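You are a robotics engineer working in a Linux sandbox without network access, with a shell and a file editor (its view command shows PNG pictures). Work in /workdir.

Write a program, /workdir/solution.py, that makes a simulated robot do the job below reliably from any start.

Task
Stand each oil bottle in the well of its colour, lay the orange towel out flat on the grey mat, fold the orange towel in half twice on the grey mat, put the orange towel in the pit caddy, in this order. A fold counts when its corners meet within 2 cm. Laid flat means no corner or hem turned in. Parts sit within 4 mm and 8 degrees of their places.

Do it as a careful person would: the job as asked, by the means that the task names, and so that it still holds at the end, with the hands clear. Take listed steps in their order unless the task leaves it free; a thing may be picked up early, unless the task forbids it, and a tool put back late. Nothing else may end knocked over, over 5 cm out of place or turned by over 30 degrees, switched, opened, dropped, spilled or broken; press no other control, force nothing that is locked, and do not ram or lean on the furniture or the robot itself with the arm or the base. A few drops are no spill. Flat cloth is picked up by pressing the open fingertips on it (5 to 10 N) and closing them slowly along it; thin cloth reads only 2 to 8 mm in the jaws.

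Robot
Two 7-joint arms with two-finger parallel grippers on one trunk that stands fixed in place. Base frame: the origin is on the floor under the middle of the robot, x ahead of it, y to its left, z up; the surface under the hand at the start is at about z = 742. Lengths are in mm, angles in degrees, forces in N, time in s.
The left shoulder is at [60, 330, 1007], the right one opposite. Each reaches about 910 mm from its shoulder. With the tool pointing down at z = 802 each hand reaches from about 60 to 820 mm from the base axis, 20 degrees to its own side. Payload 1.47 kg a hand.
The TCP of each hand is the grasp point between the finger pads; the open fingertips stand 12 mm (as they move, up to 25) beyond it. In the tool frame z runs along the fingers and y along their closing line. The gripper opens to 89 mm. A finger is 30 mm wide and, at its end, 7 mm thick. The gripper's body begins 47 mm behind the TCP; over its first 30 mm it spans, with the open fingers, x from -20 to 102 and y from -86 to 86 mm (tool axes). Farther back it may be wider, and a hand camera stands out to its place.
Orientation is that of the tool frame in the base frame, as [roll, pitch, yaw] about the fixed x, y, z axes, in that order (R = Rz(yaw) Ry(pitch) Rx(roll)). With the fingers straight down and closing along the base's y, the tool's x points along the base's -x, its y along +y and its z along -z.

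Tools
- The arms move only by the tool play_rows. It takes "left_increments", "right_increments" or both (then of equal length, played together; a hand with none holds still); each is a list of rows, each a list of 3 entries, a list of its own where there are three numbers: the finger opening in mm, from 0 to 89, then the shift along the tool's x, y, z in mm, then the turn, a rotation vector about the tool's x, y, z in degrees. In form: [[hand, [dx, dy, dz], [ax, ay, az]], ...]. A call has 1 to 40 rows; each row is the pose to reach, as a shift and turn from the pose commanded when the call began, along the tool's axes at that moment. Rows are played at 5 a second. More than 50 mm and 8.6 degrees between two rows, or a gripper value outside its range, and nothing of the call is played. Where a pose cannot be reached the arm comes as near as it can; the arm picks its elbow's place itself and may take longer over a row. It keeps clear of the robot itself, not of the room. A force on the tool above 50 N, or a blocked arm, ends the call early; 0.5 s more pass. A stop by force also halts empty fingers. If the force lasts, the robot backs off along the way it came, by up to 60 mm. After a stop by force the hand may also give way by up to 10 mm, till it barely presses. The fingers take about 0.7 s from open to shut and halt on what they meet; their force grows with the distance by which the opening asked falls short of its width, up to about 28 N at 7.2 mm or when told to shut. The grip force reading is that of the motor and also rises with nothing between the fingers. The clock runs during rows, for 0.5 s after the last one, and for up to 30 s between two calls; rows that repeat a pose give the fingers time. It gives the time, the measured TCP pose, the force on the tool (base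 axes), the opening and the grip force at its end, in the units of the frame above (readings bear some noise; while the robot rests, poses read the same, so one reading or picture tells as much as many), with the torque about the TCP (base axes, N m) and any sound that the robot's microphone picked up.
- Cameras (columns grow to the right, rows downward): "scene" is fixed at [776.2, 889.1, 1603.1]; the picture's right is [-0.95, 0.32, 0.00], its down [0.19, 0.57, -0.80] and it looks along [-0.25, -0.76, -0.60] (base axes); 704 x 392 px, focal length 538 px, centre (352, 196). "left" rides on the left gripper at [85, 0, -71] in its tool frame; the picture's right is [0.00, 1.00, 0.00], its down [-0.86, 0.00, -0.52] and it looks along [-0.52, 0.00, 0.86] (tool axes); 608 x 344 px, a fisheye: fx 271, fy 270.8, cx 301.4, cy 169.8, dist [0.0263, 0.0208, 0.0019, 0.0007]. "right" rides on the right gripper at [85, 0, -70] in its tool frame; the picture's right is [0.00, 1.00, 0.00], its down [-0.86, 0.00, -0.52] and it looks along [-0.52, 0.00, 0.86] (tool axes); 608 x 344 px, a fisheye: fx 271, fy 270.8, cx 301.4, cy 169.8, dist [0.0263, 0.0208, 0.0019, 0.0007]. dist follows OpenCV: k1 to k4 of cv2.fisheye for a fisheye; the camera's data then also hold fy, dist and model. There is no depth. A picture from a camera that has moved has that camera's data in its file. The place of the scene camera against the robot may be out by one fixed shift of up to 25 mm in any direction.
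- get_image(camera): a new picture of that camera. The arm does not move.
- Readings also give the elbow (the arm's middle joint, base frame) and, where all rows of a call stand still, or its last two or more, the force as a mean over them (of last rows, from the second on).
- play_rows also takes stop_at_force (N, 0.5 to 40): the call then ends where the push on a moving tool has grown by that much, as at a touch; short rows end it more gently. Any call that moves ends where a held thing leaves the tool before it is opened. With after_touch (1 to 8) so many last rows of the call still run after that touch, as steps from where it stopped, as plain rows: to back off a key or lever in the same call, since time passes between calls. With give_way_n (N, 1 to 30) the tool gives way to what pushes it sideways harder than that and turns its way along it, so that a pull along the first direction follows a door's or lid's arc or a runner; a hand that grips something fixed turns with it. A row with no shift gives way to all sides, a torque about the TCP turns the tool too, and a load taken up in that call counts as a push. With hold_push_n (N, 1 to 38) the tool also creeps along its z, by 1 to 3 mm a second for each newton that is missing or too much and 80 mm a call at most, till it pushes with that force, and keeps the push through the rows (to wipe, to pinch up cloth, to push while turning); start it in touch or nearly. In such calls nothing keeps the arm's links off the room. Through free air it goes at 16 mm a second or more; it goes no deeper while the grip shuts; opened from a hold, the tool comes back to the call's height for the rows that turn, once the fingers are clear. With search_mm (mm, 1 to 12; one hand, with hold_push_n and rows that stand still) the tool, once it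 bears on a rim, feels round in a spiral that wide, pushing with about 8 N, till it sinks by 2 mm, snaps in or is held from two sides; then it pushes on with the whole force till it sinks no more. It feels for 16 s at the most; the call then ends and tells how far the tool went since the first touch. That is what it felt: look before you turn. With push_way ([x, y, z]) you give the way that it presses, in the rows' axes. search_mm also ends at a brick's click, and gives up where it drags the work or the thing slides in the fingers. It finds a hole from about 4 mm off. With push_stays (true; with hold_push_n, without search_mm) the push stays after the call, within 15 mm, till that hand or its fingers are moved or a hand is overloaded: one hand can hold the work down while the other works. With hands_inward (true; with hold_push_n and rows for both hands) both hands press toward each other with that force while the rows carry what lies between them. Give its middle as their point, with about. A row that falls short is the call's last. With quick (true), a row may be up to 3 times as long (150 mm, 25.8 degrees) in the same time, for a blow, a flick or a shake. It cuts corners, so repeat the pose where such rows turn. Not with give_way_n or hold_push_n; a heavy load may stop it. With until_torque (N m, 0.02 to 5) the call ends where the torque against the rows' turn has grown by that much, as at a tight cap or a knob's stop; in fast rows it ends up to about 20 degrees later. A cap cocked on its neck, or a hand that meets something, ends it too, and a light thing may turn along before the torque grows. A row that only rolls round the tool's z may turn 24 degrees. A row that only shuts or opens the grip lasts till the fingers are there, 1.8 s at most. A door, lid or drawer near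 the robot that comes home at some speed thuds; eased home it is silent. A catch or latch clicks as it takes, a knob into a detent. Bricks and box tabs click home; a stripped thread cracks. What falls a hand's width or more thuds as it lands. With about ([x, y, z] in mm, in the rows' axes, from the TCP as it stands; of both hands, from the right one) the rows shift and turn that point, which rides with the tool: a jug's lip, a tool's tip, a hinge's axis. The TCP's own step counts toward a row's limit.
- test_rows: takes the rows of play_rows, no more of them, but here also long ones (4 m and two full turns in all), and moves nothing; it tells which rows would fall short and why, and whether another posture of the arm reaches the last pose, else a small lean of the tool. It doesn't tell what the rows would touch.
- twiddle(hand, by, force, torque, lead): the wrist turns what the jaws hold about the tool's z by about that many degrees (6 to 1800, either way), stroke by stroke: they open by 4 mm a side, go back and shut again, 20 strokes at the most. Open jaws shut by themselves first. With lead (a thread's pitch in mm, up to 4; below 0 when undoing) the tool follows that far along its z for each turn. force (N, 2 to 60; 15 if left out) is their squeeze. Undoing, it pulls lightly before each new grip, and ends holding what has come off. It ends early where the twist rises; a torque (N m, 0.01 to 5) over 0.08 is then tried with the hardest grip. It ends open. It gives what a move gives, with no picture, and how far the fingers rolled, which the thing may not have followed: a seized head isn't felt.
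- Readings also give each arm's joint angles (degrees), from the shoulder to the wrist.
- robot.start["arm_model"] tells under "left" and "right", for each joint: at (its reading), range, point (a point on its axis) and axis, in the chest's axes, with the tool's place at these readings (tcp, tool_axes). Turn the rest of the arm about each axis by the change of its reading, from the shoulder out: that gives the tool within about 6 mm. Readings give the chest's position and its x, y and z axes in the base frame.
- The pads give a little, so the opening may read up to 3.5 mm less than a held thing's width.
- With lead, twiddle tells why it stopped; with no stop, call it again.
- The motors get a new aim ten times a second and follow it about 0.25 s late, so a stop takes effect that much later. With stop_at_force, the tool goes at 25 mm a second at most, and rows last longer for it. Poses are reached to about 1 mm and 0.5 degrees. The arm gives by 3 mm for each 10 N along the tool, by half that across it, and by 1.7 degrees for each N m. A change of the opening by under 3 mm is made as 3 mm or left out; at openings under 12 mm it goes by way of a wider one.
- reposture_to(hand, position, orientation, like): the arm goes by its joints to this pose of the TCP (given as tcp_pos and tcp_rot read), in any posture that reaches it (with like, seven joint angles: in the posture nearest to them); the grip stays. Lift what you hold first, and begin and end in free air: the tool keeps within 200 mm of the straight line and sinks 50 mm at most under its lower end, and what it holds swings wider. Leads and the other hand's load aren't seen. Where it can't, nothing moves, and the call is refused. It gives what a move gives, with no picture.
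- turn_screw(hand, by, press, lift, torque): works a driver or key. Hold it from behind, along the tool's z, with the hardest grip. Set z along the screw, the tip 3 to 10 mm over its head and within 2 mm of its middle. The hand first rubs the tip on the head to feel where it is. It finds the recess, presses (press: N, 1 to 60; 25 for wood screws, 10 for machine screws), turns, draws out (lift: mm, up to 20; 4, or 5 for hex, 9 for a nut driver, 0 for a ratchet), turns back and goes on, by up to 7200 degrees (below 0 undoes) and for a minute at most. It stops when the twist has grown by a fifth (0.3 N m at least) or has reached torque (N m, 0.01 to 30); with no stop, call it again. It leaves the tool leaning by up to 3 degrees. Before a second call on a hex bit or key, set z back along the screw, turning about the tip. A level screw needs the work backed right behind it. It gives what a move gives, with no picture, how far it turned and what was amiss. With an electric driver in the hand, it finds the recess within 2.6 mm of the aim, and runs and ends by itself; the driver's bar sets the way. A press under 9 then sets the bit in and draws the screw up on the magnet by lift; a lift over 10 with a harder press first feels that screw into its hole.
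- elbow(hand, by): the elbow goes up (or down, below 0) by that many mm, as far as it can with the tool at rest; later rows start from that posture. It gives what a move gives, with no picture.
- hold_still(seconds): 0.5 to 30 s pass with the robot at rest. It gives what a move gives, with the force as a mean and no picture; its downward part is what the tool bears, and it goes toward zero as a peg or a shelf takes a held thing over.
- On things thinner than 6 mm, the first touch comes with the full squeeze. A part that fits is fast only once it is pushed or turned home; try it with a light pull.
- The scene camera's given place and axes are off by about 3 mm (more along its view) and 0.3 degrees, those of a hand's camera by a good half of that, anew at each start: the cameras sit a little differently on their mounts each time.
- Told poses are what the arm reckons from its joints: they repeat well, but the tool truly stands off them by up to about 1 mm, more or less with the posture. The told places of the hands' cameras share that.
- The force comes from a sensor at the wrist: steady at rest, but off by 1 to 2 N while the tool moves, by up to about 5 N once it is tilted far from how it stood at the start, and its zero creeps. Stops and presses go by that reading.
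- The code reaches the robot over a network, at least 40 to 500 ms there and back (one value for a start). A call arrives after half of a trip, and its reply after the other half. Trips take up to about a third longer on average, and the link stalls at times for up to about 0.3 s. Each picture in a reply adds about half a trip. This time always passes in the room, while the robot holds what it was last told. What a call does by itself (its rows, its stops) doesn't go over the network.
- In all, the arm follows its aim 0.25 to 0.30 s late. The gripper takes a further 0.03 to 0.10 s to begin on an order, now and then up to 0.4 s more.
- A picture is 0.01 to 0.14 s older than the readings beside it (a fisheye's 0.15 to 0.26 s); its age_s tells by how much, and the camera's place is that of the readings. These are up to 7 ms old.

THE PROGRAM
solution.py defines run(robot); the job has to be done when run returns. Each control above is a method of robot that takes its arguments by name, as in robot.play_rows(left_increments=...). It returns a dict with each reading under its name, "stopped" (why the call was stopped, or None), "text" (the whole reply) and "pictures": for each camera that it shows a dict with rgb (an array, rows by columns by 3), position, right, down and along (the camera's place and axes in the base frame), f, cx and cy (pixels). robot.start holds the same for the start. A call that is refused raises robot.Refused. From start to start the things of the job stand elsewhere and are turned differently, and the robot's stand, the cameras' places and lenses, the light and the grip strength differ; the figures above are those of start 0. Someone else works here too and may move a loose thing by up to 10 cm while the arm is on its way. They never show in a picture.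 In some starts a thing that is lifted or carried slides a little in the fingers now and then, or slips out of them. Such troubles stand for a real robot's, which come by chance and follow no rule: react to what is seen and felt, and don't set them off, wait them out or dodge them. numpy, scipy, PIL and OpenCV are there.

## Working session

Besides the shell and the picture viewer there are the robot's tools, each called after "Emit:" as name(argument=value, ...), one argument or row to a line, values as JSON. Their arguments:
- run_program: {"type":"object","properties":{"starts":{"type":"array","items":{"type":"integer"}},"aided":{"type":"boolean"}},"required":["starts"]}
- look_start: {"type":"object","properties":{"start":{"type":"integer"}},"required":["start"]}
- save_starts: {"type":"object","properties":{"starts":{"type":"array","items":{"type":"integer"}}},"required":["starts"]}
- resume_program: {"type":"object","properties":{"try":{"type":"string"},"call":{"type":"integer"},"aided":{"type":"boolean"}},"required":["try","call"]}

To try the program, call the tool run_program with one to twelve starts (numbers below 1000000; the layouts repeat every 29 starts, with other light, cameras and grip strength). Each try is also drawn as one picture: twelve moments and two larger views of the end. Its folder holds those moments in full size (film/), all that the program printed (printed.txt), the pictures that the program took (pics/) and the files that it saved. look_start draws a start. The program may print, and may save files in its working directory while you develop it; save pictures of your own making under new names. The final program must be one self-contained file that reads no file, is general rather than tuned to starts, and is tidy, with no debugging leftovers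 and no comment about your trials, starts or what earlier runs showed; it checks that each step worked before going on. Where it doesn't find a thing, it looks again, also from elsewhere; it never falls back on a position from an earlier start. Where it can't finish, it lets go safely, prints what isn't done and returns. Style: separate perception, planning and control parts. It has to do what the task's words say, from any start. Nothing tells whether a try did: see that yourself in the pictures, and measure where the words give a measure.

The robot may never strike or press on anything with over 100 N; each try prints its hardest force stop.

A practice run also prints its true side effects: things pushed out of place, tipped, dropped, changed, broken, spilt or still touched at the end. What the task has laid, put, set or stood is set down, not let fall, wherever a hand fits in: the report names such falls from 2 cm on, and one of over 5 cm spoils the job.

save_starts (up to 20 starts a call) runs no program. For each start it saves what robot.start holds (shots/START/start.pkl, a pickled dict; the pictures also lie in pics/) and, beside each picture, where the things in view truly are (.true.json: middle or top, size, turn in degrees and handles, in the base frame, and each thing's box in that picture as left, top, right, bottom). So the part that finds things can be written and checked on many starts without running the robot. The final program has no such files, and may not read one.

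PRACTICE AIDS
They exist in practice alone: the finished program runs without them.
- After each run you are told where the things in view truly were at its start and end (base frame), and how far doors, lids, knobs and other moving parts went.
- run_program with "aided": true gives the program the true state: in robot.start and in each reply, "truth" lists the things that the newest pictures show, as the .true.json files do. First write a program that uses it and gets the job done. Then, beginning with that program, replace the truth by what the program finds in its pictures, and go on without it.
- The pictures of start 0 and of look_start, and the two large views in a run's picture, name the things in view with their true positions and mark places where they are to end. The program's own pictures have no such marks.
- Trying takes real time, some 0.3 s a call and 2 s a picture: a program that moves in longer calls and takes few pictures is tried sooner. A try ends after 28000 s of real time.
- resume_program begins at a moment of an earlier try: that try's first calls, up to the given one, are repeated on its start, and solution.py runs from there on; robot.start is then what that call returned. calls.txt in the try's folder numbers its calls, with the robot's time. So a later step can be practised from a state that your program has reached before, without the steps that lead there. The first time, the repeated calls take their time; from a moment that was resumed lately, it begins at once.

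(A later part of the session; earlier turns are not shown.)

```bash
cd /workdir && cat src/e_towel.py dev/e40.py dev/hook.py src/b_see2.py
```

```text
class Slipped(Exception):
    """The towel has left a hand."""


class Towel:
    """Spreads the towel on the mat, folds it twice and puts it in the caddy."""

    def __init__(self, arms, caddy):
        self.arms, self.caddy = arms, caddy
        self.mat = None
        self.cloth = None

    @property
    def room(self):
        return Room(self.caddy, self.mat)

    def find_mat(self):
        self.arms.move({"left": rest_pose("left")})
        for xy in ((560.0, -230.0), (560.0, -80.0), (480.0, -380.0)):
            self.mat = find_mat(self.arms.look("right", view_pose("right", xy, 470.0, 0.0)), xy)
            if self.mat:
                return
        raise GiveUp("the mat was not found")

    def view(self, xy, height, turn=0.0):
        hand, other = HANDS if self.mat.side(xy) > 170.0 else HANDS[::-1]
        yaw = heading(self.mat.out) + (turn if hand == "right" else -turn)
        pose = view_pose(hand, xy + (0.0 if turn else 0.09 * height) * way(yaw), height, yaw)
        self.arms.travel({hand: pose, other: rest_pose(other)}, rest=2)
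        cloth = find_towel(self.arms.picture(hand), xy)
        self.arms.straighten(other)
        return cloth

    def look(self, xy, height=480.0):
        """Finds the whole towel: near xy if it is there, else on the mat or beside it."""
        places = [xy] + [self.mat.place(*p) for p in ((200.0, 0.0), (100.0, 400.0), (150.0, 250.0))]
        for xy in places:
            cloth = self.view(xy, height)
            for more, turn in ((40.0, 0.0), (60.0, 90.0)):
                if cloth and not cloth.whole:
                    cloth = self.view(cloth.middle, height + more, turn)
            if cloth and cloth.whole:
                self.cloth = cloth
                return cloth
            height = 480.0
        raise GiveUp("the towel was not found")

    def held(self, hand):
        return self.arms.grip[hand] == 0.0 and self.arms.width(hand) > 1.5

    def pinch(self, pinches, force=7.0):
        """Presses the open fingertips on the cloth and shuts them. True if all hands hold it."""
        arms = self.arms
        poses = {hand: pinch.pose for hand, pinch in pinches.items()}
        arms.travel({**{hand: rest_pose(hand) for hand in HANDS}, **approach(pinches)})
        arms.move({hand: shifted(pose, z=60.0) for hand, pose in poses.items()})
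        for hand, pose in poses.items():
            arms.move({hand: shifted(pose, z=-12.0)}, step=5.0, stop_at_force=2.5)
        arms.move({hand: arms.pose(hand) for hand in poses}, least=3, hold_push_n=force)
        shut = {hand: shifted(arms.pose(hand), pinch.slide)._replace(grip=0.0)
                for hand, pinch in pinches.items()}
        for _ in range(4):
            if arms.move(shut, least=9, hold_push_n=force):
                break
            arms.grip.update({hand: arms.width(hand) for hand in shut})
        if all(self.held(hand) and arms.width(hand) < 30.0 for hand in pinches):
            return True
        self.let_go(list(pinches))
        return False

    def carry(self, legs, step=20.0):
        """Moves the towel leg by leg, and makes sure after each that it is still held."""
        for leg in legs:
            for _ in range(3):
                arrived = self.arms.move(leg, step=step)
                if not all(self.held(hand) for hand in leg):
                    raise Slipped
                if arrived:
                    break

    def let_go(self, hands, opening=56.0):
        self.arms.set_grip(hands, opening, least=3)
        self.arms.move({hand: drawn_in(hand, shifted(self.arms.pose(hand), z=150.0)) for hand in hands}, step=25.0)

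    def poses(self):
        return {hand: self.arms.pose(hand) for hand in HANDS}

    def hang(self, slant):
        """Lifts the towel to the mat's front and draws it taut; returns the pair of hands."""
        self.carry(plan_lift(self.mat, self.poses(), slant), step=30.0)
        pair, front = pair_of(self.poses(), slant), middle_of(self.poses())
        if pair.span < 395.0:
            self.arms.move(pair._replace(span=400.0).at(front, CARRY), step=3.0, stop_at_force=2.0)
        if not all(map(self.held, HANDS)):
            raise Slipped
        return pair._replace(span=max(pair_of(self.poses()).span - 6.0, pair.span), out=heading(self.mat.out))

    def trail(self, pair):
        """Lays the hanging towel away from the robot, so that its free end comes to lie near."""
        legs = plan_trail(self.room, pair)
        self.carry(legs)
        self.let_go(HANDS)
        return (middle_of(legs[0]) + 2 * middle_of(legs[-1])) / 3

    def draw(self):
        """Lays down whatever one hand still holds, drawn out long."""
        holding = sorted(filter(self.held, HANDS), key=self.arms.width)[:1]
        free = [hand for hand in HANDS if hand not in holding]
        self.arms.set_grip(free, 56.0, least=3)
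        self.arms.move({hand: drawn_in(hand, shifted(self.arms.pose(hand), z=60.0)) for hand in free})
        self.arms.travel({hand: rest_pose(hand) for hand in free})
        for hand in holding:
            with suppress(Slipped):
                self.carry(plan_draw(self.mat, hand, self.arms.pose(hand)), step=25.0)
            self.let_go([hand])
        return self.mat.place(110.0, 20.0)

    def lay(self, pair):
        """Lays the towel that hangs by a short hem toward the robot."""
        side = clear_side(self.room, TOWEL_LENGTH)
        stops = ((380.0, 1110.0), (290.0, 1015.0), (100.0, 830.0), (20.0, 759.0), (0.0, 747.0))
        legs = [pair.at(self.mat.place(FRONT + depth, side), z) for depth, z in stops]
        self.carry(legs[:1], step=30.0)
        self.arms.wait(1.0)
        self.carry(legs[1:])
        wider = pair._replace(span=pair.span + 36.0).at(self.mat.place(FRONT, side), stops[-1][1])
        self.arms.move({hand: pose._replace(grip=44.0) for hand, pose in wider.items()}, least=6)
        self.let_go(HANDS, 44.0)
        return self.mat.place(230.0, side)

    def spread(self):
        xy, inset = self.mat.place(100.0, 400.0), 18.0
        for turn in range(ROUNDS):
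            cloth = self.look(xy)
            print(f'[{DBG.n}] {cloth.spread:.2f}', end=' ')
            if cloth.is_flat() and lies_ready(self.room, cloth):
                print('FLAT'); return
            hem = plan_hem(self.room, cloth)
            pinches = hem or plan_tips(self.room, cloth, inset) or plan_tip(self.room, cloth, inset)
            oc = np.array(true('orange towel')['own_corners'])[:, :2]
            for h, p in pinches.items():
                d = np.linalg.norm(oc - p.pose.pos[:2], axis=1); print(d.argmin() if d.min() < 50 else 'x', end='h' if norm(p.slide) else '')
            dbg('PINCH', {h: (r1(p.pose.pos), round(p.pose.yaw), r1(p.pose.lean)) for h, p in pinches.items()})
            if not self.pinch(pinches):
                print(' missed;', end=' ')
                xy, inset = cloth.middle, min(inset + 8.0, 42.0)
                continue
            inset = 18.0; print('(%.0f,%.0f)' % tuple(self.arms.width(h) for h in HANDS), end='')
            try:
                pair = self.hang(0.0 if hem else TRAIL_SLANT) if len(pinches) == 2 else None
                print('H' if hem else '', pair and round(pair.span), end='; ')
                if pair is None or pair.span < 140.0:
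                    xy = self.draw()
                elif hem and pair.span < 240.0:
                    xy = self.lay(pair)
                else:
                    xy = self.trail(pair)
            except Slipped:
                print('SLIP', end='; ')
                xy = self.draw()
        print(f'{self.look(xy).spread:.2f}', self.cloth.is_flat())

    def fold_across(self):
        """Lifts the towel by the middles of its long hems and lays it down doubled."""
        pinches = plan_halving(self.room, self.cloth)
        if not self.pinch(pinches):
            raise Slipped
        print('(%.0f,%.0f)' % tuple(self.arms.width(h) for h in HANDS), end='')
        up, down = plan_doubling(self.room, self.poses())
        self.carry(up)
        self.arms.wait(1.0)
        self.carry(down, step=15.0)
        self.let_go(HANDS, 30.0)
        return middle_of(down[-1]) + TOWEL_LENGTH / 4 * self.mat.out

    def fold_along(self):
        """Turns the left edge of the doubled towel over onto the right one."""
        pinch, legs, middle = plan_turnover(self.room, self.cloth)
        if not self.pinch({"right": pinch}, 9.0):
            raise Slipped
        print('(%.0f)' % self.arms.width('right'), end='')
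        self.carry(legs, step=15.0)
        self.arms.set_grip(["right"], 44.0, least=3)
        self.arms.shift(["right"], -40.0 * self.mat.left, 45.0, step=15.0)
        self.arms.shift(["right"], z=100.0)
        return middle
ROUNDS=12; BIAS=4.; SKEW=0.; SHORT=9.
def report(T,tag):
    c=np.array(true('orange towel')['own_corners'],float); box=T.cloth.box(T.mat.out); q=T.cloth.corners(box)
    d=[norm(q[3]-q[0]),norm(q[2]-q[1]),norm(q[0]-q[1]),norm(q[3]-q[2])]
    print(tag,f'[{DBG.n}] box {box.depth:.0f}x{box.width:.0f} {T.cloth.spread:.2f} sides',np.int32(np.round(d)).tolist(),end=' ')
    return c
def run(robot):
    global SKEW,SHORT
    A=Arms(robot)
    A.unwind('right',rest_pose('right')); A.unwind('left',rest_pose('left'))
    B=Bottles(A); B.survey()
    T=Towel(A,B.caddy); T.find_mat(); T.spread()
    c=report(T,'flat'); o=sorted(range(4),key=lambda i:c[i,0]); nl,nr=sorted(o[:2],key=lambda i:-c[i,1]); fl,fr=sorted(o[2:],key=lambda i:-c[i,1])
    q=T.cloth.corners(T.cloth.box(T.mat.out))
    print('near',round(norm(c[nl]-c[nr])),'err',r1((q[[0,1,2,3]]-c[[nl,nr,fr,fl],:2]).mean(0)))
    if T.mat.middle[1]>-180: SKEW,SHORT=-2.6,5.
    T.look(T.fold_across(),380.)
    c=report(T,f'F1 {SKEW}'); print('L',(c[nl]-c[fl]).tolist(),'R',(c[nr]-c[fr]).tolist())
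    T.look(T.fold_along(),330.)
    c=report(T,'F2'); print('2:',(c[nr]-c[fr]).tolist(),'3:',(c[nl]-c[fr]).tolist(),'4:',(c[fl]-c[fr]).tolist(),'max',round(max(norm(a-b) for a,b in combinations(c,2))))


# ---- development hook (not part of the final program)
import pickle as _pk
class DBG: n=0; truth={}; log=open('log.txt','w')
def dbg(*a): print(*a,file=DBG.log,flush=True)
def true(name,top=False): return DBG.truth.get((name,top))
def r1(v): return np.round(np.asarray(v,float),1).tolist()
class _Robot:
    def __init__(s,r):
        s._r=r; s.start=r.start; s.Refused=r.Refused
        DBG.truth.update({(t['name'],'top' in t):t for t in r.start.get('truth') or []})
    def get_image(s,**k):
        x=s._r.get_image(**k); s.t=x.get('truth') or []
        DBG.truth.update({(t['name'],'top' in t):t for t in s.t}); return x
    def __getattr__(s,n):
        f=getattr(s._r,n)
        def g(**k):
            x=f(**k); hs=[h for h in HANDS if h+'_increments' in k or k.get('hand')==h]
            o={a:b for a,b in k.items() if 'increments' not in a and a not in('position','orientation','like','hand')}
            dbg(f"   . {x['time']} {n[:4]}",*[f"{h[0]}{len(k.get(h+'_increments',[]))} {r1(x[h+'_tcp_pos'])} F{x[h+'_force']} w{x[h+'_gripper_width']}/{x[h+'_grasp_force']} q{np.round(x[h+'_joint angles']).astype(int).tolist()} e{np.int32(x[h+'_elbow']).tolist()}" for h in hs],o or '',(x['stopped'] or '').replace('the commanded pose','')[:150],('|'+x['text'][-400:] if 'search_mm' in k else ''),*[l for l in x['text'].splitlines() if 'sound' in l or 'thud' in l or 'short' in l])
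            return x
        return g
_pic=Arms.picture
def _picture(self,hand):
    p=_pic(self,hand); DBG.n+=1
    _pk.dump({'pic':p,'truth':self.robot.t,'tool':tuple(self.pose(hand)),'hand':hand,'width':self.width(hand)},open(f'v_{DBG.n:02d}_{hand}.pkl','wb'))
    t=[t for t in self.robot.t if t['name']=='orange towel']
    dbg(f'pic {DBG.n} {hand}',*([np.int32(t[0]['own_corners']).tolist(),t[0]['lies_open']] if t else []))
    return p
Arms.picture=_picture
_play=Arms.play
def _p(self,rows,**o):
    ok=_play(self,rows,**o)
    for h,q in rows[-1].items():
        e=self.pose(h).pos-q.pos; a=np.degrees((self.turn(h).inv()*rotation(q)).magnitude())
        if ok and not o and (norm(e)>8 or a>3): dbg('   !! off',h,r1(e),round(a,1),'stretch',round(stretch(h,q)),'roll',round(roll(h,q)))
    return ok
Arms.play=_p
_run=run
def run(robot): _run(_Robot(robot))
# ------------------------------------------------------------------------ mat and towel

class Mat(namedtuple("Mat", "middle out")):
    """`out` runs along the mat's sides, away from the robot."""

    @property
    def left(self):
        return left_of(self.out)

    def place(self, depth, side):
        """The place `depth` behind the mat's front edge and `side` to the left of its middle."""
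        return self.middle + (depth - MAT_SIZE[0] / 2) * self.out + side * self.left

    def depth(self, xy):
        return (xy - self.middle) @ self.out + MAT_SIZE[0] / 2

    def side(self, xy):
        return (xy - self.middle) @ self.left

    def margin(self, points):
        """How far the outermost of some points lies inside the mat."""
        offsets = np.abs((np.asarray(points) - self.middle) @ np.transpose([self.out, self.left]))
        return float((MAT_SIZE / 2 - offsets).min())


def find_mat(picture, middle):
    """The rectangle of the mat's size that is grey inside its edge and wood outside it."""
    plan = Plan(picture, middle, 600.0, TABLE, 3.0)
    red, _, blue = cv2.split(plan.rgb)
    warmth = np.clip(((red - blue) / (red + blue + 0.02) - 0.06) / 0.06, -1, 1) * plan.seen
    grid = np.dstack(np.mgrid[-122:123, -122:123] * plan.step)
    best, mat = 0.3, None
    for angle in range(-44, 45, 2):
        axes = np.transpose([way(angle), way(angle + 90)])
        beyond = (np.abs(grid @ axes) - MAT_SIZE / 2).max(2)
        outside, inside = (beyond > 0) & (beyond < 15), (beyond < 0) & (beyond > -15)
        kernel = np.float32(outside / outside.sum() - inside / inside.sum()) / 2
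        fit = cv2.filter2D(np.float32(warmth), -1, kernel, borderType=cv2.BORDER_CONSTANT)
        if fit.max() > best:
            best = fit.max()
            mat = Mat(plan.place(*np.unravel_index(fit.argmax(), fit.shape)), way(angle))
    return mat


Tip = namedtuple("Tip", "xy inward angle to_stripe index")
Edge = namedtuple("Edge", "length bulge stripe_off stripe_slant")
Edge.__doc__ = """A piece of the outline: how far it strays from its chord, how far from its middle
the stripe runs into it, and by how many degrees the stripe is out of square there."""


class Box(namedtuple("Box", "middle out depth width")):
    def place(self, depth, side):
        """The place so far behind the middle and to the left of it."""
        return self.middle + depth * self.out + side * left_of(self.out)

    @property
    def corners(self):
        return np.array([self.place(a * self.depth / 2, b * self.width / 2)
                         for a, b in ((-1, 1), (-1, -1), (1, -1), (1, 1))])


def fit_line(points):
    """A point on the line through points, and its direction."""
    return points.mean(0), np.linalg.svd(points - points.mean(0), full_matrices=False)[2][0]


def crossing(a, b):
    return a[0] + a[1] * (left_of(b[1]) @ (b[0] - a[0])) / (left_of(b[1]) @ a[1])


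class Cloth:
    """The towel's outline, counterclockwise with a point every PITCH mm."""

    PITCH = 2.0

    def __init__(self, plan, mask, white):
        contour = max(cv2.findContours(mask, cv2.RETR_EXTERNAL, cv2.CHAIN_APPROX_NONE)[0], key=len)
        points = plan.origin + plan.step * contour[:, 0, ::-1]
        points = np.mean([np.roll(points, k, 0) for k in range(-2, 3)], axis=0)
        if cv2.contourArea(np.float32(points), True) < 0:
            points = points[::-1]
        run = np.cumsum(np.linalg.norm(points - np.roll(points, 1, 0), axis=1))
        marks = np.arange(run[0], run[-1], self.PITCH)
        self.outline = np.transpose([np.interp(marks, run, column) for column in points.T])
        self.area = cv2.contourArea(np.float32(self.outline))
        self.spread = self.area / (TOWEL_LENGTH * TOWEL_WIDTH)
        self.middle = plan.xy[mask > 0].mean(0)
        tangent = np.roll(self.outline, -3, 0) - np.roll(self.outline, 3, 0)
        normal = tangent[:, ::-1] * [-1, 1] / np.linalg.norm(tangent, axis=1)[:, None].clip(1e-6)
        self.stripe = plan.xy[cv2.erode(np.uint8(white), plan.disc(3.0)) > 0]
        self.whole = plan.at(plan.seen, self.outline - 5.0 * normal).min() > 0.5

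    def run(self, first, last):
        """Indices of the outline from one index to another."""
        count = len(self.outline)
        return (first + np.arange((last - first) % count + 1)) % count

    def tips(self):
        """The corners of the outline, in their order along it."""
        ahead = np.roll(self.outline, -11, 0) - self.outline
        behind = np.roll(self.outline, 11, 0) - self.outline
        angles = np.degrees(np.arctan2(behind[:, 1], behind[:, 0])
                            - np.arctan2(ahead[:, 1], ahead[:, 0])) % 360
        least = np.min([np.roll(angles, k) for k in range(-9, 10)], axis=0)
        return [Tip(self.outline[i], unit(unit(ahead[i]) + unit(behind[i])), angles[i],
                    np.linalg.norm(self.stripe - self.outline[i], axis=1).min(initial=200.0), i)
                for i in np.flatnonzero((angles == least) & (angles < 145))]

    def edge(self, first, second):
        """Describes the outline between two tips, taken the shorter way round."""
        points = self.outline[min(self.run(first.index, second.index),
                                  self.run(second.index, first.index), key=len)]
        along, length = unit(second.xy - first.xy), norm(second.xy - first.xy)
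        bulge = np.abs((points - first.xy) @ left_of(along)).max()
        gaps = np.linalg.norm(self.stripe[:, None] - points[::3], axis=2).min(1, initial=99.0)
        if not (gaps < 8.0).any():
            return Edge(length, bulge, None, None)
        end = np.median(self.stripe[gaps < 8.0], axis=0)
        near = self.stripe[np.linalg.norm(self.stripe - end, axis=1) < 70.0]
        slant = np.degrees(np.arcsin(min(abs(unit(near.mean(0) - end) @ along), 1.0)))
        return Edge(length, bulge, (end - first.xy) @ along - length / 2, slant)

    def is_flat(self):
        """Whether the outline has the towel's full size and four square corners."""
        box = self.box(way(0.0))
        tips = np.array([tip.xy for tip in self.tips() if tip.angle < 120.0] or [self.middle])
        gaps = np.linalg.norm(tips[:, None] - box.corners, axis=2).min(0)
        return (self.spread > 0.965 and gaps.max() < 24.0 and max(box.depth, box.width) > TOWEL_LENGTH - 4.0
                and min(box.depth, box.width) > TOWEL_WIDTH - 7.0)

    def corners(self, box):
        """Where the lines along the four sides meet: near left, near right, far right, far left."""
        ends, lines = box.corners, []
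        for start, end in zip(ends, np.roll(ends, -1, 0)):
            along, across = ((self.outline - start) @ axis for axis in (unit(end - start), left_of(unit(end - start))))
            lines.append(fit_line(self.outline[(np.abs(along / norm(end - start) - 0.5) < 0.36) & (np.abs(across) < 40.0)]))
        return np.array([crossing(lines[k - 1], lines[k]) for k in range(4)])

    def box(self, out):
        """The least rectangle round the outline; its `out` is the side nearest to that given."""
        angle = cv2.minAreaRect(np.float32(self.outline))[2]
        out = max((way(angle + 90 * k) for k in range(4)), key=lambda side: side @ out)
        axes = np.array([out, left_of(out)])
        low, high = np.percentile(self.outline @ axes.T, [2, 98], axis=0)
        return Box((low + high) / 2 @ axes, out, *(high - low))


def find_towel(picture, middle, z=TABLE + 4.0):
    """The largest orange patch, with the white stripe that runs through it."""
    plan = Plan(picture, middle, 480.0, z, 1.25)
    red, green, _ = cv2.split(plan.rgb)
    tint = cv2.GaussianBlur((red - green) / (red + green + 0.04), (0, 0), 0.8)
    vivid = (tint > 0.175) & (plan.saturation > 0.55) & plan.seen
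    core = np.uint8(vivid & (np.abs(plan.hue - 23.0) < 9.0))
    core = cv2.morphologyEx(core, cv2.MORPH_OPEN, plan.disc(4.0))
    count, labels = cv2.connectedComponents(cv2.dilate(core, plan.disc(22.0)))
    areas = np.bincount(labels[core > 0], minlength=count) * plan.step ** 2
    reds = np.bincount(labels[vivid & (np.abs(wrap(plan.hue)) < 8.0)], minlength=count)
    areas[reds * plan.step ** 2 > 0.15 * areas] = 0.0        # the tape gun's roll has a red hub
    if areas.max() < 9000.0:
        return None
    near = labels == areas.argmax()
    core = near & (core > 0)
    orange = near & (tint > 0.62 * np.median(tint[core])) & (plan.hue > 8.0) & (plan.hue < 40.0)
    orange = cv2.morphologyEx(np.uint8(orange & plan.seen), cv2.MORPH_OPEN, plan.disc(2.5))
    between = cv2.morphologyEx(orange, cv2.MORPH_CLOSE, plan.disc(45.0)) > 0
    level = cv2.blur(green * core, (91, 91)) / cv2.blur(np.float32(core), (91, 91)).clip(1e-3)
    white = between & (plan.saturation < 0.3) & (green > 1.25 * level)
    mask = cv2.morphologyEx(orange | np.uint8(white), cv2.MORPH_CLOSE, plan.disc(4.0))
    return Cloth(plan, mask, white)
```

```bash
cd /workdir && cat src/b_see.py src/e_bottles.py; cat dev/e16.py dev/seq.py dev/show.py dev/tab.py dev/room.py; python3 dev/tab.py
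```

```text
# ======================================================================================
# Perception
# ======================================================================================

def gripper_mask(picture, tool):
    """Pixels that the hand's own fingers and body may cover."""
    half = tool.grip / 2
    reach = TIP - 13.0 * (tool.grip / OPEN) ** 3
    boxes = [((-22, 24), (-70, 70), (-75, -50))]
    for side in (-1, 1):
        boxes.append(((-17, 17), (side * (half - 3), side * (half + 12)), (-25, reach + 3)))
        boxes.append(((-17, 19), (side * (half - 3), side * (half + 24)), (-50, reach - 32)))
    mask = np.zeros(picture["rgb"].shape[:2], np.uint8)
    for xs, ys, zs in boxes:
        points = [(x, y, z) for x in xs for y in np.linspace(*ys, 5) for z in zs]
        pixels = project(picture, tool.pos + rotation(tool).apply(points))
        cv2.fillConvexPoly(mask, cv2.convexHull(np.int32(np.clip(pixels, -2000, 2000))), 1)
    return mask


def sample(picture, points):
    """Colours (0 to 1) at a grid of points, and where the camera really sees them."""
    pixels = project(picture, points).astype(np.float32)
    columns, rows = pixels[..., 0], pixels[..., 1]
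    rgb = cv2.remap(picture["rgb"], columns, rows, cv2.INTER_LINEAR).astype(np.float32) / 255
    seen = cv2.remap(1 - picture["covered"], columns, rows, cv2.INTER_NEAREST) > 0
    seen &= np.hypot(columns - picture["cx"], rows - picture["cy"]) < 1.13 * picture["f"]
    return rgb, seen


class Plan:
    """A picture laid out on a level plane; rows run along x and columns along y."""

    def __init__(self, picture, middle, half, z, step):
        self.step, self.z = step, z
        half = np.broadcast_to(half, 2)
        self.origin = np.asarray(middle, float)[:2] - half
        x, y = np.meshgrid(*[o + np.arange(0, 2 * h + step / 2, step)
                             for o, h in zip(self.origin, half)], indexing="ij")
        self.xy = np.dstack([x, y])
        self.rgb, self.seen = sample(picture, np.dstack([x, y, np.full_like(x, z)]))
        self.hue, self.saturation, self.value = cv2.split(cv2.cvtColor(self.rgb, cv2.COLOR_RGB2HSV))

    def place(self, row, column):
        return self.origin + self.step * np.array([row, column], float)

    def at(self, layer, xy):
        """Values of a layer at places; 0 off the plan."""
        index = (np.asarray(xy, float).reshape(1, -1, 2) - self.origin) / self.step
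        index = index.astype(np.float32)
        values = cv2.remap(np.float32(layer), index[..., 1], index[..., 0], cv2.INTER_LINEAR)
        return values.reshape(np.shape(xy)[:-1])

    def disc(self, radius):
        size = 2 * int(round(radius / self.step)) + 1
        return cv2.getStructuringElement(cv2.MORPH_ELLIPSE, (size, size))

    def coloured(self, colour):
        least = 0.55 if colour == "yellow" else 0.38
        width = 11.0 if colour in ("red", "yellow") else 22.0
        return ((np.abs(wrap(self.hue - HUES[colour])) < width) & (self.saturation > least)
                & (self.value > 0.12) & self.seen)


def circle(radius, count=24):
    return radius * np.array([way(a) for a in np.arange(count) * 360.0 / count])


# -------------------------------------------------------------------- bottles and caddy

Ring = namedtuple("Ring", "xy colour")


def band_kernel(step, inner, outer, facing=0.0, span=180.0):
    """Averages over a ring, or over its arc within `span` of a heading."""
    size = int(np.ceil(outer / step)) + 1
    x, y = np.mgrid[-size:size + 1, -size:size + 1] * step
    r = np.hypot(x, y)
    kernel = np.clip((outer - r) / step + 0.5, 0, 1) * np.clip((r - inner) / step + 0.5, 0, 1)
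    kernel *= np.abs(wrap(np.degrees(np.arctan2(y, x)) - facing)) <= span
    return np.float32(kernel / kernel.sum())


def fit_circle(plan, layer, near, slack, high, low, facing=0.0, span=180.0):
    """The centre round which a layer is high between one pair of radii and low between another,
    and by how much."""
    fit = (cv2.filter2D(layer, -1, band_kernel(plan.step, *high, facing, span))
           - cv2.filter2D(layer, -1, band_kernel(plan.step, *low, facing, span)))
    fit[np.linalg.norm(plan.xy - near, axis=2) > slack] = -1.0
    weight = np.maximum(fit - 0.93 * fit.max(), 0)
    if not weight.any():
        return near, 0.0
    return (plan.xy * weight[..., None]).sum((0, 1)) / weight.sum(), float(fit.max())


def centre_ring(picture, xy):
    """The exact middle of a bright ring round a dark hole that lies near xy."""
    plan = Plan(picture, xy, 24.0, RIM, 0.4)
    value = np.minimum(plan.value, np.percentile(plan.at(plan.value, xy + circle(15.3)), 60))
    return fit_circle(plan, value, xy, 5.0, (14.0, 16.6), (10.0, 12.6))[0]


def miss_of_foot(picture, foot, well, colour):
    """How far a held bottle, just over its well, has to move to line up with it.

    Its foot and the ring are measured in one picture, so the camera's own errors cancel.
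    """
    facing = heading(picture["position"][:2] - well)
    plan = Plan(picture, foot, 30.0, foot[2], 0.3)
    white = plan.rgb.min(2)
    white = np.minimum(white / max(np.median(plan.at(white, foot[:2] + circle(5.0))), 0.05), 0.8)
    foot, edge = fit_circle(plan, white, foot[:2], 10.0, (11.5, 13.0), (13.0, 14.5), facing, 75.0)
    plan = Plan(picture, well, 28.0, RIM, 0.3)
    paint = np.float32(plan.saturation * plan.value * (np.abs(wrap(plan.hue - HUES[colour])) < 25))
    ring, clear = fit_circle(plan, paint, well, 6.0, (15.2, 17.0), (17.0, 18.8), facing, 70.0)
    if edge < 0.15:
        return None
    dbg('   foot',r1(foot),'ring',r1(ring-well),round(edge,2),round(clear,2))
    return (ring if clear > 0.03 else well) - foot + FOOT_HIDDEN * way(facing + 180.0)


def find_rings(picture, middle, half):
    """Empty wells. A ring that glare has bleached comes without a colour."""
    plan = Plan(picture, middle, half, RIM, 1.25)
    shade = np.log(plan.value + 0.04)
    arcs = np.sort([cv2.filter2D(shade, -1, band_kernel(plan.step, 14.0, 16.6, facing, 22.5))
                    for facing in range(0, 360, 45)], axis=0)
    contrast = arcs[:3].mean(0) - cv2.filter2D(shade, -1, band_kernel(plan.step, -1.0, 11.5))
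    contrast *= cv2.erode(np.uint8(plan.seen), plan.disc(12.0))
    peaks = (contrast > 0.6) & (contrast == cv2.dilate(contrast, plan.disc(14.0)))
    masks = {colour: plan.coloured(colour) for colour in HUES}
    rings = []
    for xy in plan.xy[peaks][np.argsort(-contrast[peaks])][:12]:
        xy = centre_ring(picture, xy)
        share = {c: plan.at(mask, xy + circle(15.3)).mean() for c, mask in masks.items()}
        colour = max(share, key=share.get)
        rings.append(Ring(xy, colour if share[colour] > 0.35 else None))
    return rings


def find_standing(picture, middle, half):
    """Places of upright bottles by colour: a coloured cap on a white shoulder."""
    plan = Plan(picture, middle, half, FLOOR + CAP_HEIGHT, 0.8)
    found = {}
    for colour in HUES:
        mask = cv2.morphologyEx(np.uint8(plan.coloured(colour)), cv2.MORPH_CLOSE, plan.disc(1.0))
        mask = cv2.morphologyEx(mask, cv2.MORPH_OPEN, plan.disc(5.5))
        count, labels, stats, _ = cv2.connectedComponentsWithStats(mask)
        palest = 0.33
        for label in range(1, count):
            if not 170 < stats[label, cv2.CC_STAT_AREA] * plan.step ** 2 < 480:
                continue
            depth = cv2.distanceTransform(np.uint8(labels == label), cv2.DIST_L2, 5)
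            depth = cv2.GaussianBlur(depth, (0, 0), 1.5)
            xy = plan.xy[depth > 0.85 * depth.max()].mean(0)
            facing = heading(picture["position"][:2] - xy)
            shoulder = [[*(xy + 12.0 * way(facing + a)), FLOOR + z]
                        for a in (-40, -20, 0, 20, 40) for z in (58.0, 63.0)]
            rgb, _ = sample(picture, np.array([shoulder]))
            tint = np.median(1 - rgb.min(2) / (rgb.max(2) + 1e-3))
            bright = np.median(rgb.max(2)) > 0.5 * plan.at(plan.value, xy + circle(5.0, 8)).mean()
            if tint < palest and bright and plan.at(plan.seen, xy + circle(11.0)).mean() > 0.8:
                palest, found[colour] = tint, xy
    return found


class Caddy(namedtuple("Caddy", "middle row side order")):
    """`middle` is the middle well, `row` the direction in which the wells follow `order`,
    and `side` says whether the tray lies to the left (1) or right (-1) of that direction."""

    @property
    def inward(self):
        return self.side * left_of(self.row)

    @property
    def tray(self):
        return self.middle + WELLS_TO_TRAY * self.inward

    def well(self, colour):
        return self.middle + (self.order.index(colour) - 2) * WELL_PITCH * self.row

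    def outline(self, margin=0.0):
        centre = self.middle + WELLS_TO_MIDDLE * self.inward
        long, short = np.array(CADDY_SIZE) / 2 + margin
        return np.array([centre + a * long * self.inward + b * short * self.row
                         for a, b in ((-1, -1), (-1, 1), (1, 1), (1, -1))])

    def distance(self, xy):
        """How far a place lies outside the caddy; below 0 inside it."""
        return -cv2.pointPolygonTest(np.float32(self.outline()), (float(xy[0]), float(xy[1])), True)


def fit_row(places, indices):
    """Middle and direction of the row of wells through places with known numbers."""
    places, along = np.array(places), (np.array(indices) - 2.0) * WELL_PITCH
    row = unit((along - along.mean()) @ (places - places.mean(0)))
    return places.mean(0) - along.mean() * row, row


def find_row(rings):
    """Five rings in a row at the wells' pitch, in their order."""
    for first, last in combinations(rings, 2):
        if abs(norm(last.xy - first.xy) - 4 * WELL_PITCH) < 7:
            wanted = np.linspace(first.xy, last.xy, 5)
            row = [min(rings, key=lambda ring: norm(ring.xy - xy)) for xy in wanted]
            if all(norm(ring.xy - xy) < 3.5 for ring, xy in zip(row, wanted)):
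                return row
    return None


def read_caddy(picture, row):
    """The caddy from its five empty wells; None if their colours can't be told."""
    named = [ring.colour for ring in row if ring.colour]
    if len(set(named)) < max(4, len(named)):
        return None
    spare = [colour for colour in HUES if colour not in named]
    order = tuple(ring.colour or spare[0] for ring in row)
    middle, direction = fit_row([ring.xy for ring in row], range(5))
    plan = Plan(picture, middle, 280.0, RIM - 10, 2.0)

    def wall_brightness(caddy):
        corners = caddy.outline(-3.0)
        walls = np.concatenate([np.linspace(corners[a], corners[b], 30)[6:]
                                for a, b in ((0, 3), (1, 2))])
        seen = plan.at(plan.seen, walls) > 0.9
        return np.median(plan.at(plan.value, walls)[seen]) if seen.sum() > 8 else 1.0

    return min((Caddy(middle, direction, side, order) for side in (1, -1)), key=wall_brightness)


def refit_caddy(caddy, rings, bottles):
    """A known caddy's new place, from its empty wells and the bottles in the others."""
    marks = [(ring.xy, ring.colour) for ring in rings] + [(xy, c) for c, xy in bottles.items()]
    named = [(xy, caddy.order.index(colour)) for xy, colour in marks if colour]
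    trials = [caddy]
    for (a, i), (b, j) in combinations(named, 2):
        if i != j and abs(norm(a - b) - abs(i - j) * WELL_PITCH) < 5:
            middle, row = fit_row([a, b], [i, j])
            trials.append(caddy._replace(middle=middle, row=row))
    best = []
    for trial in trials:
        hits = {}
        for xy, colour in marks:
            for index, name in enumerate(caddy.order):
                if colour in (name, None) and norm(xy - trial.well(name)) < 5:
                    hits.setdefault(index, xy)
        if len(hits) > len(best):
            best = hits
    if len(best) < 3:
        return None
    middle, row = fit_row(list(best.values()), list(best))
    return caddy._replace(middle=middle, row=row)


# ======================================================================================
# The job
# ======================================================================================

class GiveUp(Exception):
    """A step can't be finished."""


class Bottles:
    """Finds the caddy and stands the bottles in its wells."""

    SWEEP = ((600.0, 120.0), (740.0, 60.0), (580.0, -80.0), (660.0, 290.0), (450.0, 120.0))
    OPENING = 46.0

    def __init__(self, arms):
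        self.arms = arms
        self.caddy = None
        self.standing = {}

    def read(self, picture, middle, held=None):
        """Updates the caddy and the bottles from a picture; also returns the rings in it."""
        rings = find_rings(picture, middle, 320.0)
        standing = find_standing(picture, middle, 320.0)
        standing.pop(held, None)
        if self.caddy:
            caddy = refit_caddy(self.caddy, rings, standing)
        else:
            row = find_row(rings)
            caddy = row and read_caddy(picture, row)
        if caddy:
            self.caddy, self.standing = caddy, standing
        return bool(caddy), rings

    def survey(self, held=None):
        """Looks for the caddy where it was, then all over the table, and then at it closely."""
        def view(xy, height, turn=0.0):
            pose = view_pose("left", xy, height, bearing("left", xy) + turn)
            pose = pose._replace(grip=self.arms.grip["left"] if held else OPEN)
            return self.read(self.arms.look("left", pose), xy, held)

        def closely(turn=0.0):
            return view(self.caddy.tray - 70.0 * self.caddy.inward, 300.0, turn)[0]

        if self.caddy and closely():
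            return
        for xy in self.SWEEP:
            found, rings = view(xy, 430.0)
            named = [ring.xy for ring in rings if ring.colour]
            for turn in (0.0, 50.0, -50.0):
                if not found and len(named) >= 2:
                    found = view(np.median(named, axis=0), 300.0, turn)[0]
            if found and (closely() or closely(50.0)):
                return
        raise GiveUp("the caddy was not found")

    def left_to_do(self):
        return [colour for colour in self.caddy.order if colour not in self.standing
                or norm(self.standing[colour] - self.caddy.well(colour)) > 6.0]

    def holds(self, hand):
        return 20.0 < self.arms.width(hand) < 31.0

    def pick(self, grasp, colour):
        """Takes an upright bottle; returns where its foot is in the tool's frame, or None."""
        arms, hand, xy = self.arms, grasp.hand, self.standing[colour]

        def over(lift, grip=self.OPENING):
            return bottle_pose(grasp, xy, grasp.pick_yaw, lift, grip)

        picture = arms.look(hand, drawn_in(hand, over(OVER_BOTTLES)))
        seen = find_standing(picture, xy, 60.0).get(colour)
        if seen is None or norm(seen - xy) > 15.0:
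            return None
        xy = self.standing[colour] = seen
        arms.move({hand: over(48.0)}, step=25.0)
        if arms.move({hand: over(0.0)}, step=5.0, stop_at_force=5.0):
            arms.set_grip([hand], 0.0, least=3)
            foot = arms.turn(hand).inv().apply([0.0, 0.0, FLOOR - arms.pose(hand).pos[2]])
            if self.holds(hand) and arms.move({hand: over(OVER_BOTTLES, 0.0)}, step=25.0):
                return foot
        self.let_go(hand)
        return None

    def let_go(self, hand):
        self.arms.set_grip([hand], self.OPENING - 4.0, least=2)
        rise = FLOOR + GRIP_HEIGHT + OVER_BOTTLES - self.arms.pose(hand).pos[2]
        self.arms.shift([hand], z=max(rise, 0.0), step=25.0)

    def find_well(self, grasp, colour):
        """Carries a bottle over its well; returns the well's exact place."""
        for _ in range(3):
            well = self.caddy.well(colour)
            pose = bottle_pose(grasp, well, grasp.place_yaw, OVER_BOTTLES, 0.0)
            picture = self.arms.look(grasp.hand, drawn_in(grasp.hand, pose))
            if not self.holds(grasp.hand):
                break
            for ring in find_rings(picture, well, 60.0):
                if ring.colour in (colour, None) and norm(ring.xy - well) < 10.0:
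                    return ring.xy
            self.survey(held=colour)
        return None

    def seat(self, grasp, colour, foot, well):
        """Lines the held bottle up with its well and lowers it in. True once it stands in it."""
        arms, hand = self.arms, grasp.hand
        across = way(grasp.place_yaw), left_of(way(grasp.place_yaw))
        seated = bottle_pose(grasp, well, grasp.place_yaw, 0.0, 0.0)
        arms.move({hand: shifted(seated, z=RIM - FLOOR + 22.0)}, step=25.0)
        if not arms.move({hand: shifted(seated, z=RIM - FLOOR + 3.0)}, step=5.0, rest=2, stop_at_force=3.0):
            arms.shift([hand], z=4.0, rest=2)
        for trial in ((0, 0), (0, 0), (-1, 0), (1, 0), (0, 1), (0, -1), (-2, 0), (2, 0)):
            for _ in range(2):
                if not self.holds(hand):
                    return False
                place = arms.pose(hand).pos + arms.turn(hand).apply(foot)
                miss = miss_of_foot(arms.picture(hand), place, well, colour)
                if miss is None:
                    return False
                miss = miss + 1.1 * (np.array(trial) @ across)
                dbg('   miss',r1(np.array(across)@miss),trial)
                if norm(miss) < 0.5:
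                    break
                arms.shift([hand], miss, rest=2)
                if norm(miss) < 2.0:
                    break
            above = arms.pose(hand)
            m0=np.array(arms.reading[hand+'_moment']); f0=arms.force(hand)
            ok=arms.shift([hand], z=-12.0, step=1.5, stop_at_force=3.0)
            if not ok:
                arms.wait(0.5); m=np.array(arms.reading[hand+'_moment'])-m0; f=arms.force(hand)-f0
                dbg('   rim F',r1(f),'M',m.round(3),'contact',r1(np.array(across)@(np.array([-m[1],m[0]])*1000/f[2])))
            else:
                arms.shift([hand], z=seated.pos[2] - 4.0 - arms.pose(hand).pos[2], step=4.0, stop_at_force=5.0)
            if arms.pose(hand).pos[2] < seated.pos[2] + 12.0:
                print(colour[0],'in',trial,round(arms.pose(hand).pos[2]-seated.pos[2],1),end='; ')
                return True
            print('rim',end=' ')
            arms.shift([hand], z=above.pos[2] - arms.pose(hand).pos[2], rest=2)
        return False

    def put_back(self, grasp, xy):
        arms, hand = self.arms, grasp.hand
        print('put back',end=' ')
        arms.shift([hand], z=max(FLOOR + GRIP_HEIGHT + OVER_BOTTLES - arms.pose(hand).pos[2], 0.0))
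        arms.move({hand: [bottle_pose(grasp, xy, grasp.pick_yaw, lift, 0.0) for lift in (OVER_BOTTLES, 30.0)]}, step=25.0)
        arms.move({hand: bottle_pose(grasp, xy, grasp.pick_yaw, -5.0, 0.0)}, step=4.0, stop_at_force=4.0)

    def stand(self, colour):
        grasp = plan_bottle(self.caddy, self.standing[colour], colour, ["left"])
        dbg(colour,grasp)
        foot = self.pick(grasp, colour)
        if foot is None:
            print('no pick',colour,end=' ')
            return False
        home = np.array([self.caddy.row, self.caddy.inward]) @ (self.standing[colour] - self.caddy.middle)
        well = self.find_well(grasp, colour)
        done = well is not None and self.seat(grasp, colour, foot, well)
        if not done and self.holds(grasp.hand):
            self.put_back(grasp, self.caddy.middle + home @ [self.caddy.row, self.caddy.inward])
        self.let_go(grasp.hand)
        return done

    def stand_all(self):
        for _ in range(6):
            self.survey()
            colours = self.left_to_do()
            dbg('survey',self.caddy,self.standing,colours)
            if not colours:
                return
            missing=[c for c in colours if c not in self.standing]
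            if missing: print('missing',missing)
            colours=[c for c in colours if c in self.standing]
            if not colours: break
            grasp = plan_bottle(self.caddy, self.caddy.tray, self.caddy.order[2], ["left"])
            for colour in colours if way(grasp.place_yaw) @ self.caddy.row > 0 else colours[::-1]:
                if not self.stand(colour):
                    break
        raise GiveUp("not every bottle stands in its well")
def run(robot):
    b=Bot(robot)
    b.pic('right')
    u=np.array([-1,0.]); p=np.array([377+36,-212.]); yaw=-90
    pinch2(b,{'right':(p,yaw,(0,0))},opening=64,force=10,rows=8,hover=810)
    b.pic('right','grip')
    b.move(right=[P(p-u*20,840,yaw,0),P(p-u*70,900,yaw,0),P(p-u*90,960,yaw,0)],step=15)
    b.last=robot.hold_still(seconds=1)
    b.pic('scene','hang'); b.pic('right'); print(grips(b))
    q=p+[40,-100]
    b.move(right=P(q-u*120,950,yaw,0),step=25)
    b.move(right=[P(q+u*s,z,yaw,0,-u*l) for s,z,l in [(-110,915,5),(-70,865,15),(-30,822,25),(0,790,25)]],step=12)
    b.pic('scene','down')
    b.move(right=b.pose('right')._replace(grip=60),rows=5)
    b.move(right=P(q+u*15,880,yaw,60),step=15)
    b.move(right=view('right',q-u*50,280))
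    b.pic('right','laid')
import sys,glob,re,os; sys.path.insert(0,'/workdir/dev')
from show import *
# seq.py RUN starts... : states at which decisions were taken
rows=[]
for s in sys.argv[2:]:
    r=f'/workdir/runs/{sys.argv[1]}_start{s}'; log=open(r+'/log.txt').read(); ims=[]
    ns=[int(n) for n in re.findall(r'\[(\d+)\] \d',open(r+'/printed.txt').read())]; last=sorted(glob.glob(r+'/v_*'))[-1]; ln=int(last.split('/v_')[1].split('_')[0])
    if ln not in ns: ns.append(ln)
    for n in ns:
        m=re.search(rf'^pic {n} .*?(?=^pic |\Z)',log,re.S|re.M).group(0); pin=re.search(r'PINCH (.*)',m)
        ims.append(show(glob.glob(r+f'/v_{n:02d}_*')[0],step=1.6,pinch=eval(pin.group(1)) if pin else None))
    rows.append(ims)
n=min(max(map(len,rows)),7); out=[]
for ims in rows: out+=ims+[np.zeros_like(ims[0])]*(-len(ims)%n)
mont(out,n,'/workdir/pics/m.png',1)
import sys,glob,pickle,os; sys.path.insert(0,'/workdir'); os.chdir('/tmp')
from solution import *
from mont import mont
def show(f,half=(230,230),step=1.3,label=None,pinch=None):
    d=pickle.load(open(f,'rb')); p=d['pic']; t=[t for t in d['truth'] if t['name']=='orange towel']
    c=find_towel(p,p['position'][:2]); mid=c.middle if c else p['position'][:2]
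    plan=Plan(p,mid,half,746,step)
    im=np.clip(plan.rgb[...,::-1]*255*0.85/np.percentile(plan.value,97)*(0.5+0.5*plan.seen[...,None]),0,255).astype(np.uint8)[::-1,::-1].copy()
    def px(q): k=(np.asarray(q)[:2]-plan.origin)/plan.step; return (int(im.shape[1]-1-k[1]),int(im.shape[0]-1-k[0]))
    txt=label or f.split('runs/')[1].replace('start','').replace('/v_',' ')[:-9]
    if c:
        for q in c.outline[::2]: cv2.circle(im,px(q),0,(0,255,0),-1)
        for k in c.tips(): cv2.putText(im,f'{k.angle:.0f}',px(k.xy-18*k.inward+[-5,10]),0,0.4,(0,255,0),1,cv2.LINE_AA)
        b=c.box([1,0]); txt+=f' {c.spread:.2f} {b.depth:.0f}x{b.width:.0f}'+('' if c.whole else ' CUT')
    if t:
        txt+=f" o{t[0]['lies_open']}"
        for i,q in enumerate(t[0]['own_corners']):
            q=np.array(q); z=q[2]; q=p['position']+(q-p['position'])*(746-p['position'][2])/(q[2]-p['position'][2])
            cv2.circle(im,px(q),2,(255,0,0),-1); cv2.putText(im,f'{i}'+(f':{z-742:.0f}' if z>748 else ''),px(q),0,0.45,(255,255,0),1,cv2.LINE_AA)
    for h,(q,yaw,lean) in (pinch or {}).items():
        q=np.array(q[:2]); cv2.line(im,px(q-25*way(yaw+90)),px(q+25*way(yaw+90)),(0,0,0) if h=='left' else (255,0,0),2)
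    cv2.putText(im,txt,(3,14),0,0.45,(0,255,255),1,cv2.LINE_AA); return im
if __name__=='__main__':
    mont([show('/workdir/'+f) for f in sys.argv[2:]],int(sys.argv[1]),'/workdir/pics/m.png',1)
import sys; sys.path.insert(0,'dev')
from data import *
for s,p,T in starts():
    m=T.get(('grey mat',True)); c=T.get(('pit caddy',False)); tr=T.get(('pit caddy',True)); t=T.get(('orange towel',False))
    oc=np.array(t['own_corners']) if t else None
    print(s,'mat',m and m['top'][:2],m and m['yaw'],'caddy',c and c['centre'][:2],c and c['yaw'],'tray',tr and tr['top'][:2],'towel',t and t['centre'][:2],t and np.int32(oc[2:]).tolist(), t and round(np.linalg.norm(oc[2]-oc[3])))
import sys,glob,json,pickle,os; sys.path.insert(0,'/workdir')
from solution import *
def room(s):
    T={}
    for f in glob.glob(f'/workdir/shots/{s%29}/pics/*.true.json'):
        j=json.load(open(f))
        for t in (j if isinstance(j,list) else j.get('things',j.get('truth',[]))): T[t['name'],'top' in t]=t
    c=np.array(T['pit caddy',False]['centre'][:2],float); tr=np.array(T['pit caddy',True]['top'][:2],float)
    a=T['pit caddy',False]; ang=a['yaw']
    inw=max((way(ang+90*k) for k in range(4)),key=lambda v:v@(tr-c))
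    return Room(Caddy(c-115*inw,-left_of(inw),1,tuple(HUES)),Mat(np.array(T['grey mat',True]['top'][:2],float),way(0)))
0 mat [565.0, -305.0] 90.0 caddy [676.0, 47.0] -89.0 tray [696.0, 47.0] towel [386.0, 120.0] [[405, 220, 757], [407, 7, 743]] 213
1 mat [465.0, -255.0] 90.0 caddy [631.0, 4.0] -166.0 tray [636.0, -16.0] towel [323.0, 154.0] [[356, 238, 776], [361, 19, 743]] 222
2 mat [465.0, -205.0] 90.0 caddy [576.0, 67.0] 158.0 tray [568.0, 48.0] towel [279.0, 206.0] [[294, 303, 757], [359, 97, 743]] 216
3 mat [515.0, -305.0] 90.0 caddy [639.0, 53.0] -87.0 tray [659.0, 54.0] towel [344.0, 18.0] [[400, 90, 757], [358, -112, 766]] 207
4 mat [515.0, -155.0] 90.0 caddy [574.0, 115.0] 172.0 tray [572.0, 95.0] towel [284.0, 255.0] [[320, 332, 784], [330, 103, 764]] 230
5 mat [465.0, -205.0] 90.0 caddy [588.0, 162.0] -90.0 tray [608.0, 162.0] towel [308.0, 214.0] [[200, 278, 743], [359, 115, 746]] 228
6 mat [515.0, -105.0] 90.0 caddy [679.0, 182.0] -75.0 tray [698.0, 187.0] towel [347.0, 299.0] [[374, 385, 769], [402, 175, 743]] 213
7 mat [465.0, -255.0] 90.0 caddy [524.0, 37.0] -166.0 tray [529.0, 17.0] towel [243.0, 109.0] [[304, 156, 759], [268, 2, 743]] 159
8 mat [515.0, -255.0] 90.0 caddy [716.0, 80.0] -100.0 tray [735.0, 76.0] towel [318.0, 158.0] [[381, 230, 794], [320, 6, 751]] 236
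9 mat [565.0, -105.0] 90.0 caddy [708.0, 249.0] -87.0 tray [728.0, 250.0] towel [366.0, 283.0] [[383, 374, 758], [446, 166, 744]] 218
10 mat [515.0, -205.0] 90.0 caddy [575.0, 100.0] 179.0 tray [574.0, 80.0] towel [346.0, 224.0] [[270, 304, 748], [353, 107, 782]] 216
11 mat [615.0, -205.0] 90.0 caddy [742.0, 153.0] -91.0 tray [762.0, 152.0] towel [460.0, 227.0] [[486, 316, 791], [509, 102, 743]] 221
12 mat [515.0, -305.0] 90.0 caddy [643.0, -43.0] -139.0 tray [656.0, -58.0] towel [338.0, 22.0] [[346, 116, 756], [374, -113, 744]] 231
13 mat [615.0, -205.0] 90.0 caddy [679.0, 99.0] -176.0 tray [681.0, 79.0] towel [420.0, 191.0] [[355, 242, 788], [482, 80, 743]] 211
14 mat [565.0, -105.0] 90.0 caddy [647.0, 188.0] 9.0 tray [644.0, 207.0] towel [390.0, 329.0] [[402, 430, 783], [462, 247, 743]] 197
15 mat [565.0, -155.0] 90.0 caddy [626.0, 98.0] -85.0 tray [646.0, 99.0] towel [377.0, 258.0] [[409, 333, 758], [429, 130, 743]] 205
16 mat [565.0, -155.0] 90.0 caddy [735.0, 143.0] -123.0 tray [752.0, 132.0] towel [369.0, 294.0] [[378, 371, 763], [443, 231, 752]] 155
17 mat [565.0, -155.0] 90.0 caddy [724.0, 194.0] -91.0 tray [744.0, 194.0] towel [380.0, 258.0] [[303, 271, 774], [424, 118, 750]] 197
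18 mat [515.0, -255.0] 90.0 caddy [645.0, 30.0] 76.0 tray [625.0, 34.0] towel [337.0, 67.0] [[384, 154, 772], [397, -41, 744]] 197
19 mat [465.0, -305.0] 90.0 caddy [545.0, -20.0] -175.0 tray [547.0, -40.0] towel [307.0, 91.0] [[344, 165, 775], [330, -63, 759]] 229
20 mat [465.0, -105.0] 90.0 caddy [588.0, 262.0] -90.0 tray [608.0, 262.0] towel [258.0, 333.0] [[317, 398, 755], [260, 205, 771]] 202
21 mat [615.0, -155.0] 90.0 caddy [678.0, 102.0] 78.0 tray [658.0, 106.0] towel [418.0, 245.0] [[478, 308, 784], [381, 90, 761]] 240
22 mat [565.0, -155.0] 90.0 caddy [695.0, 163.0] -98.0 tray [715.0, 160.0] towel [337.0, 214.0] [[264, 244, 756], [424, 136, 743]] 193
23 mat [465.0, -105.0] 90.0 caddy [686.0, 209.0] -179.0 tray [686.0, 189.0] towel [322.0, 206.0] [[255, 205, 766], [421, 112, 744]] 192
24 mat [465.0, -255.0] 90.0 caddy [633.0, 51.0] 178.0 tray [633.0, 30.0] towel [283.0, 153.0] [[217, 189, 793], [295, 7, 750]] 203
25 mat [565.0, -255.0] 90.0 caddy [705.0, 103.0] -86.0 tray [725.0, 104.0] towel [399.0, 68.0] [[439, 156, 771], [443, -71, 745]] 229
26 mat [565.0, -255.0] 90.0 caddy [671.0, 30.0] -21.0 tray [678.0, 49.0] towel [379.0, 120.0] [[411, 195, 755], [423, -12, 743]] 208
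27 mat [465.0, -255.0] 90.0 caddy [672.0, 86.0] -92.0 tray [692.0, 85.0] towel [297.0, 151.0] [[298, 241, 751], [388, 66, 743]] 197
28 mat [515.0, -255.0] 90.0 caddy [612.0, 76.0] -104.0 tray [631.0, 72.0] towel [299.0, 170.0] [[360, 228, 771], [285, 30, 743]] 214
```

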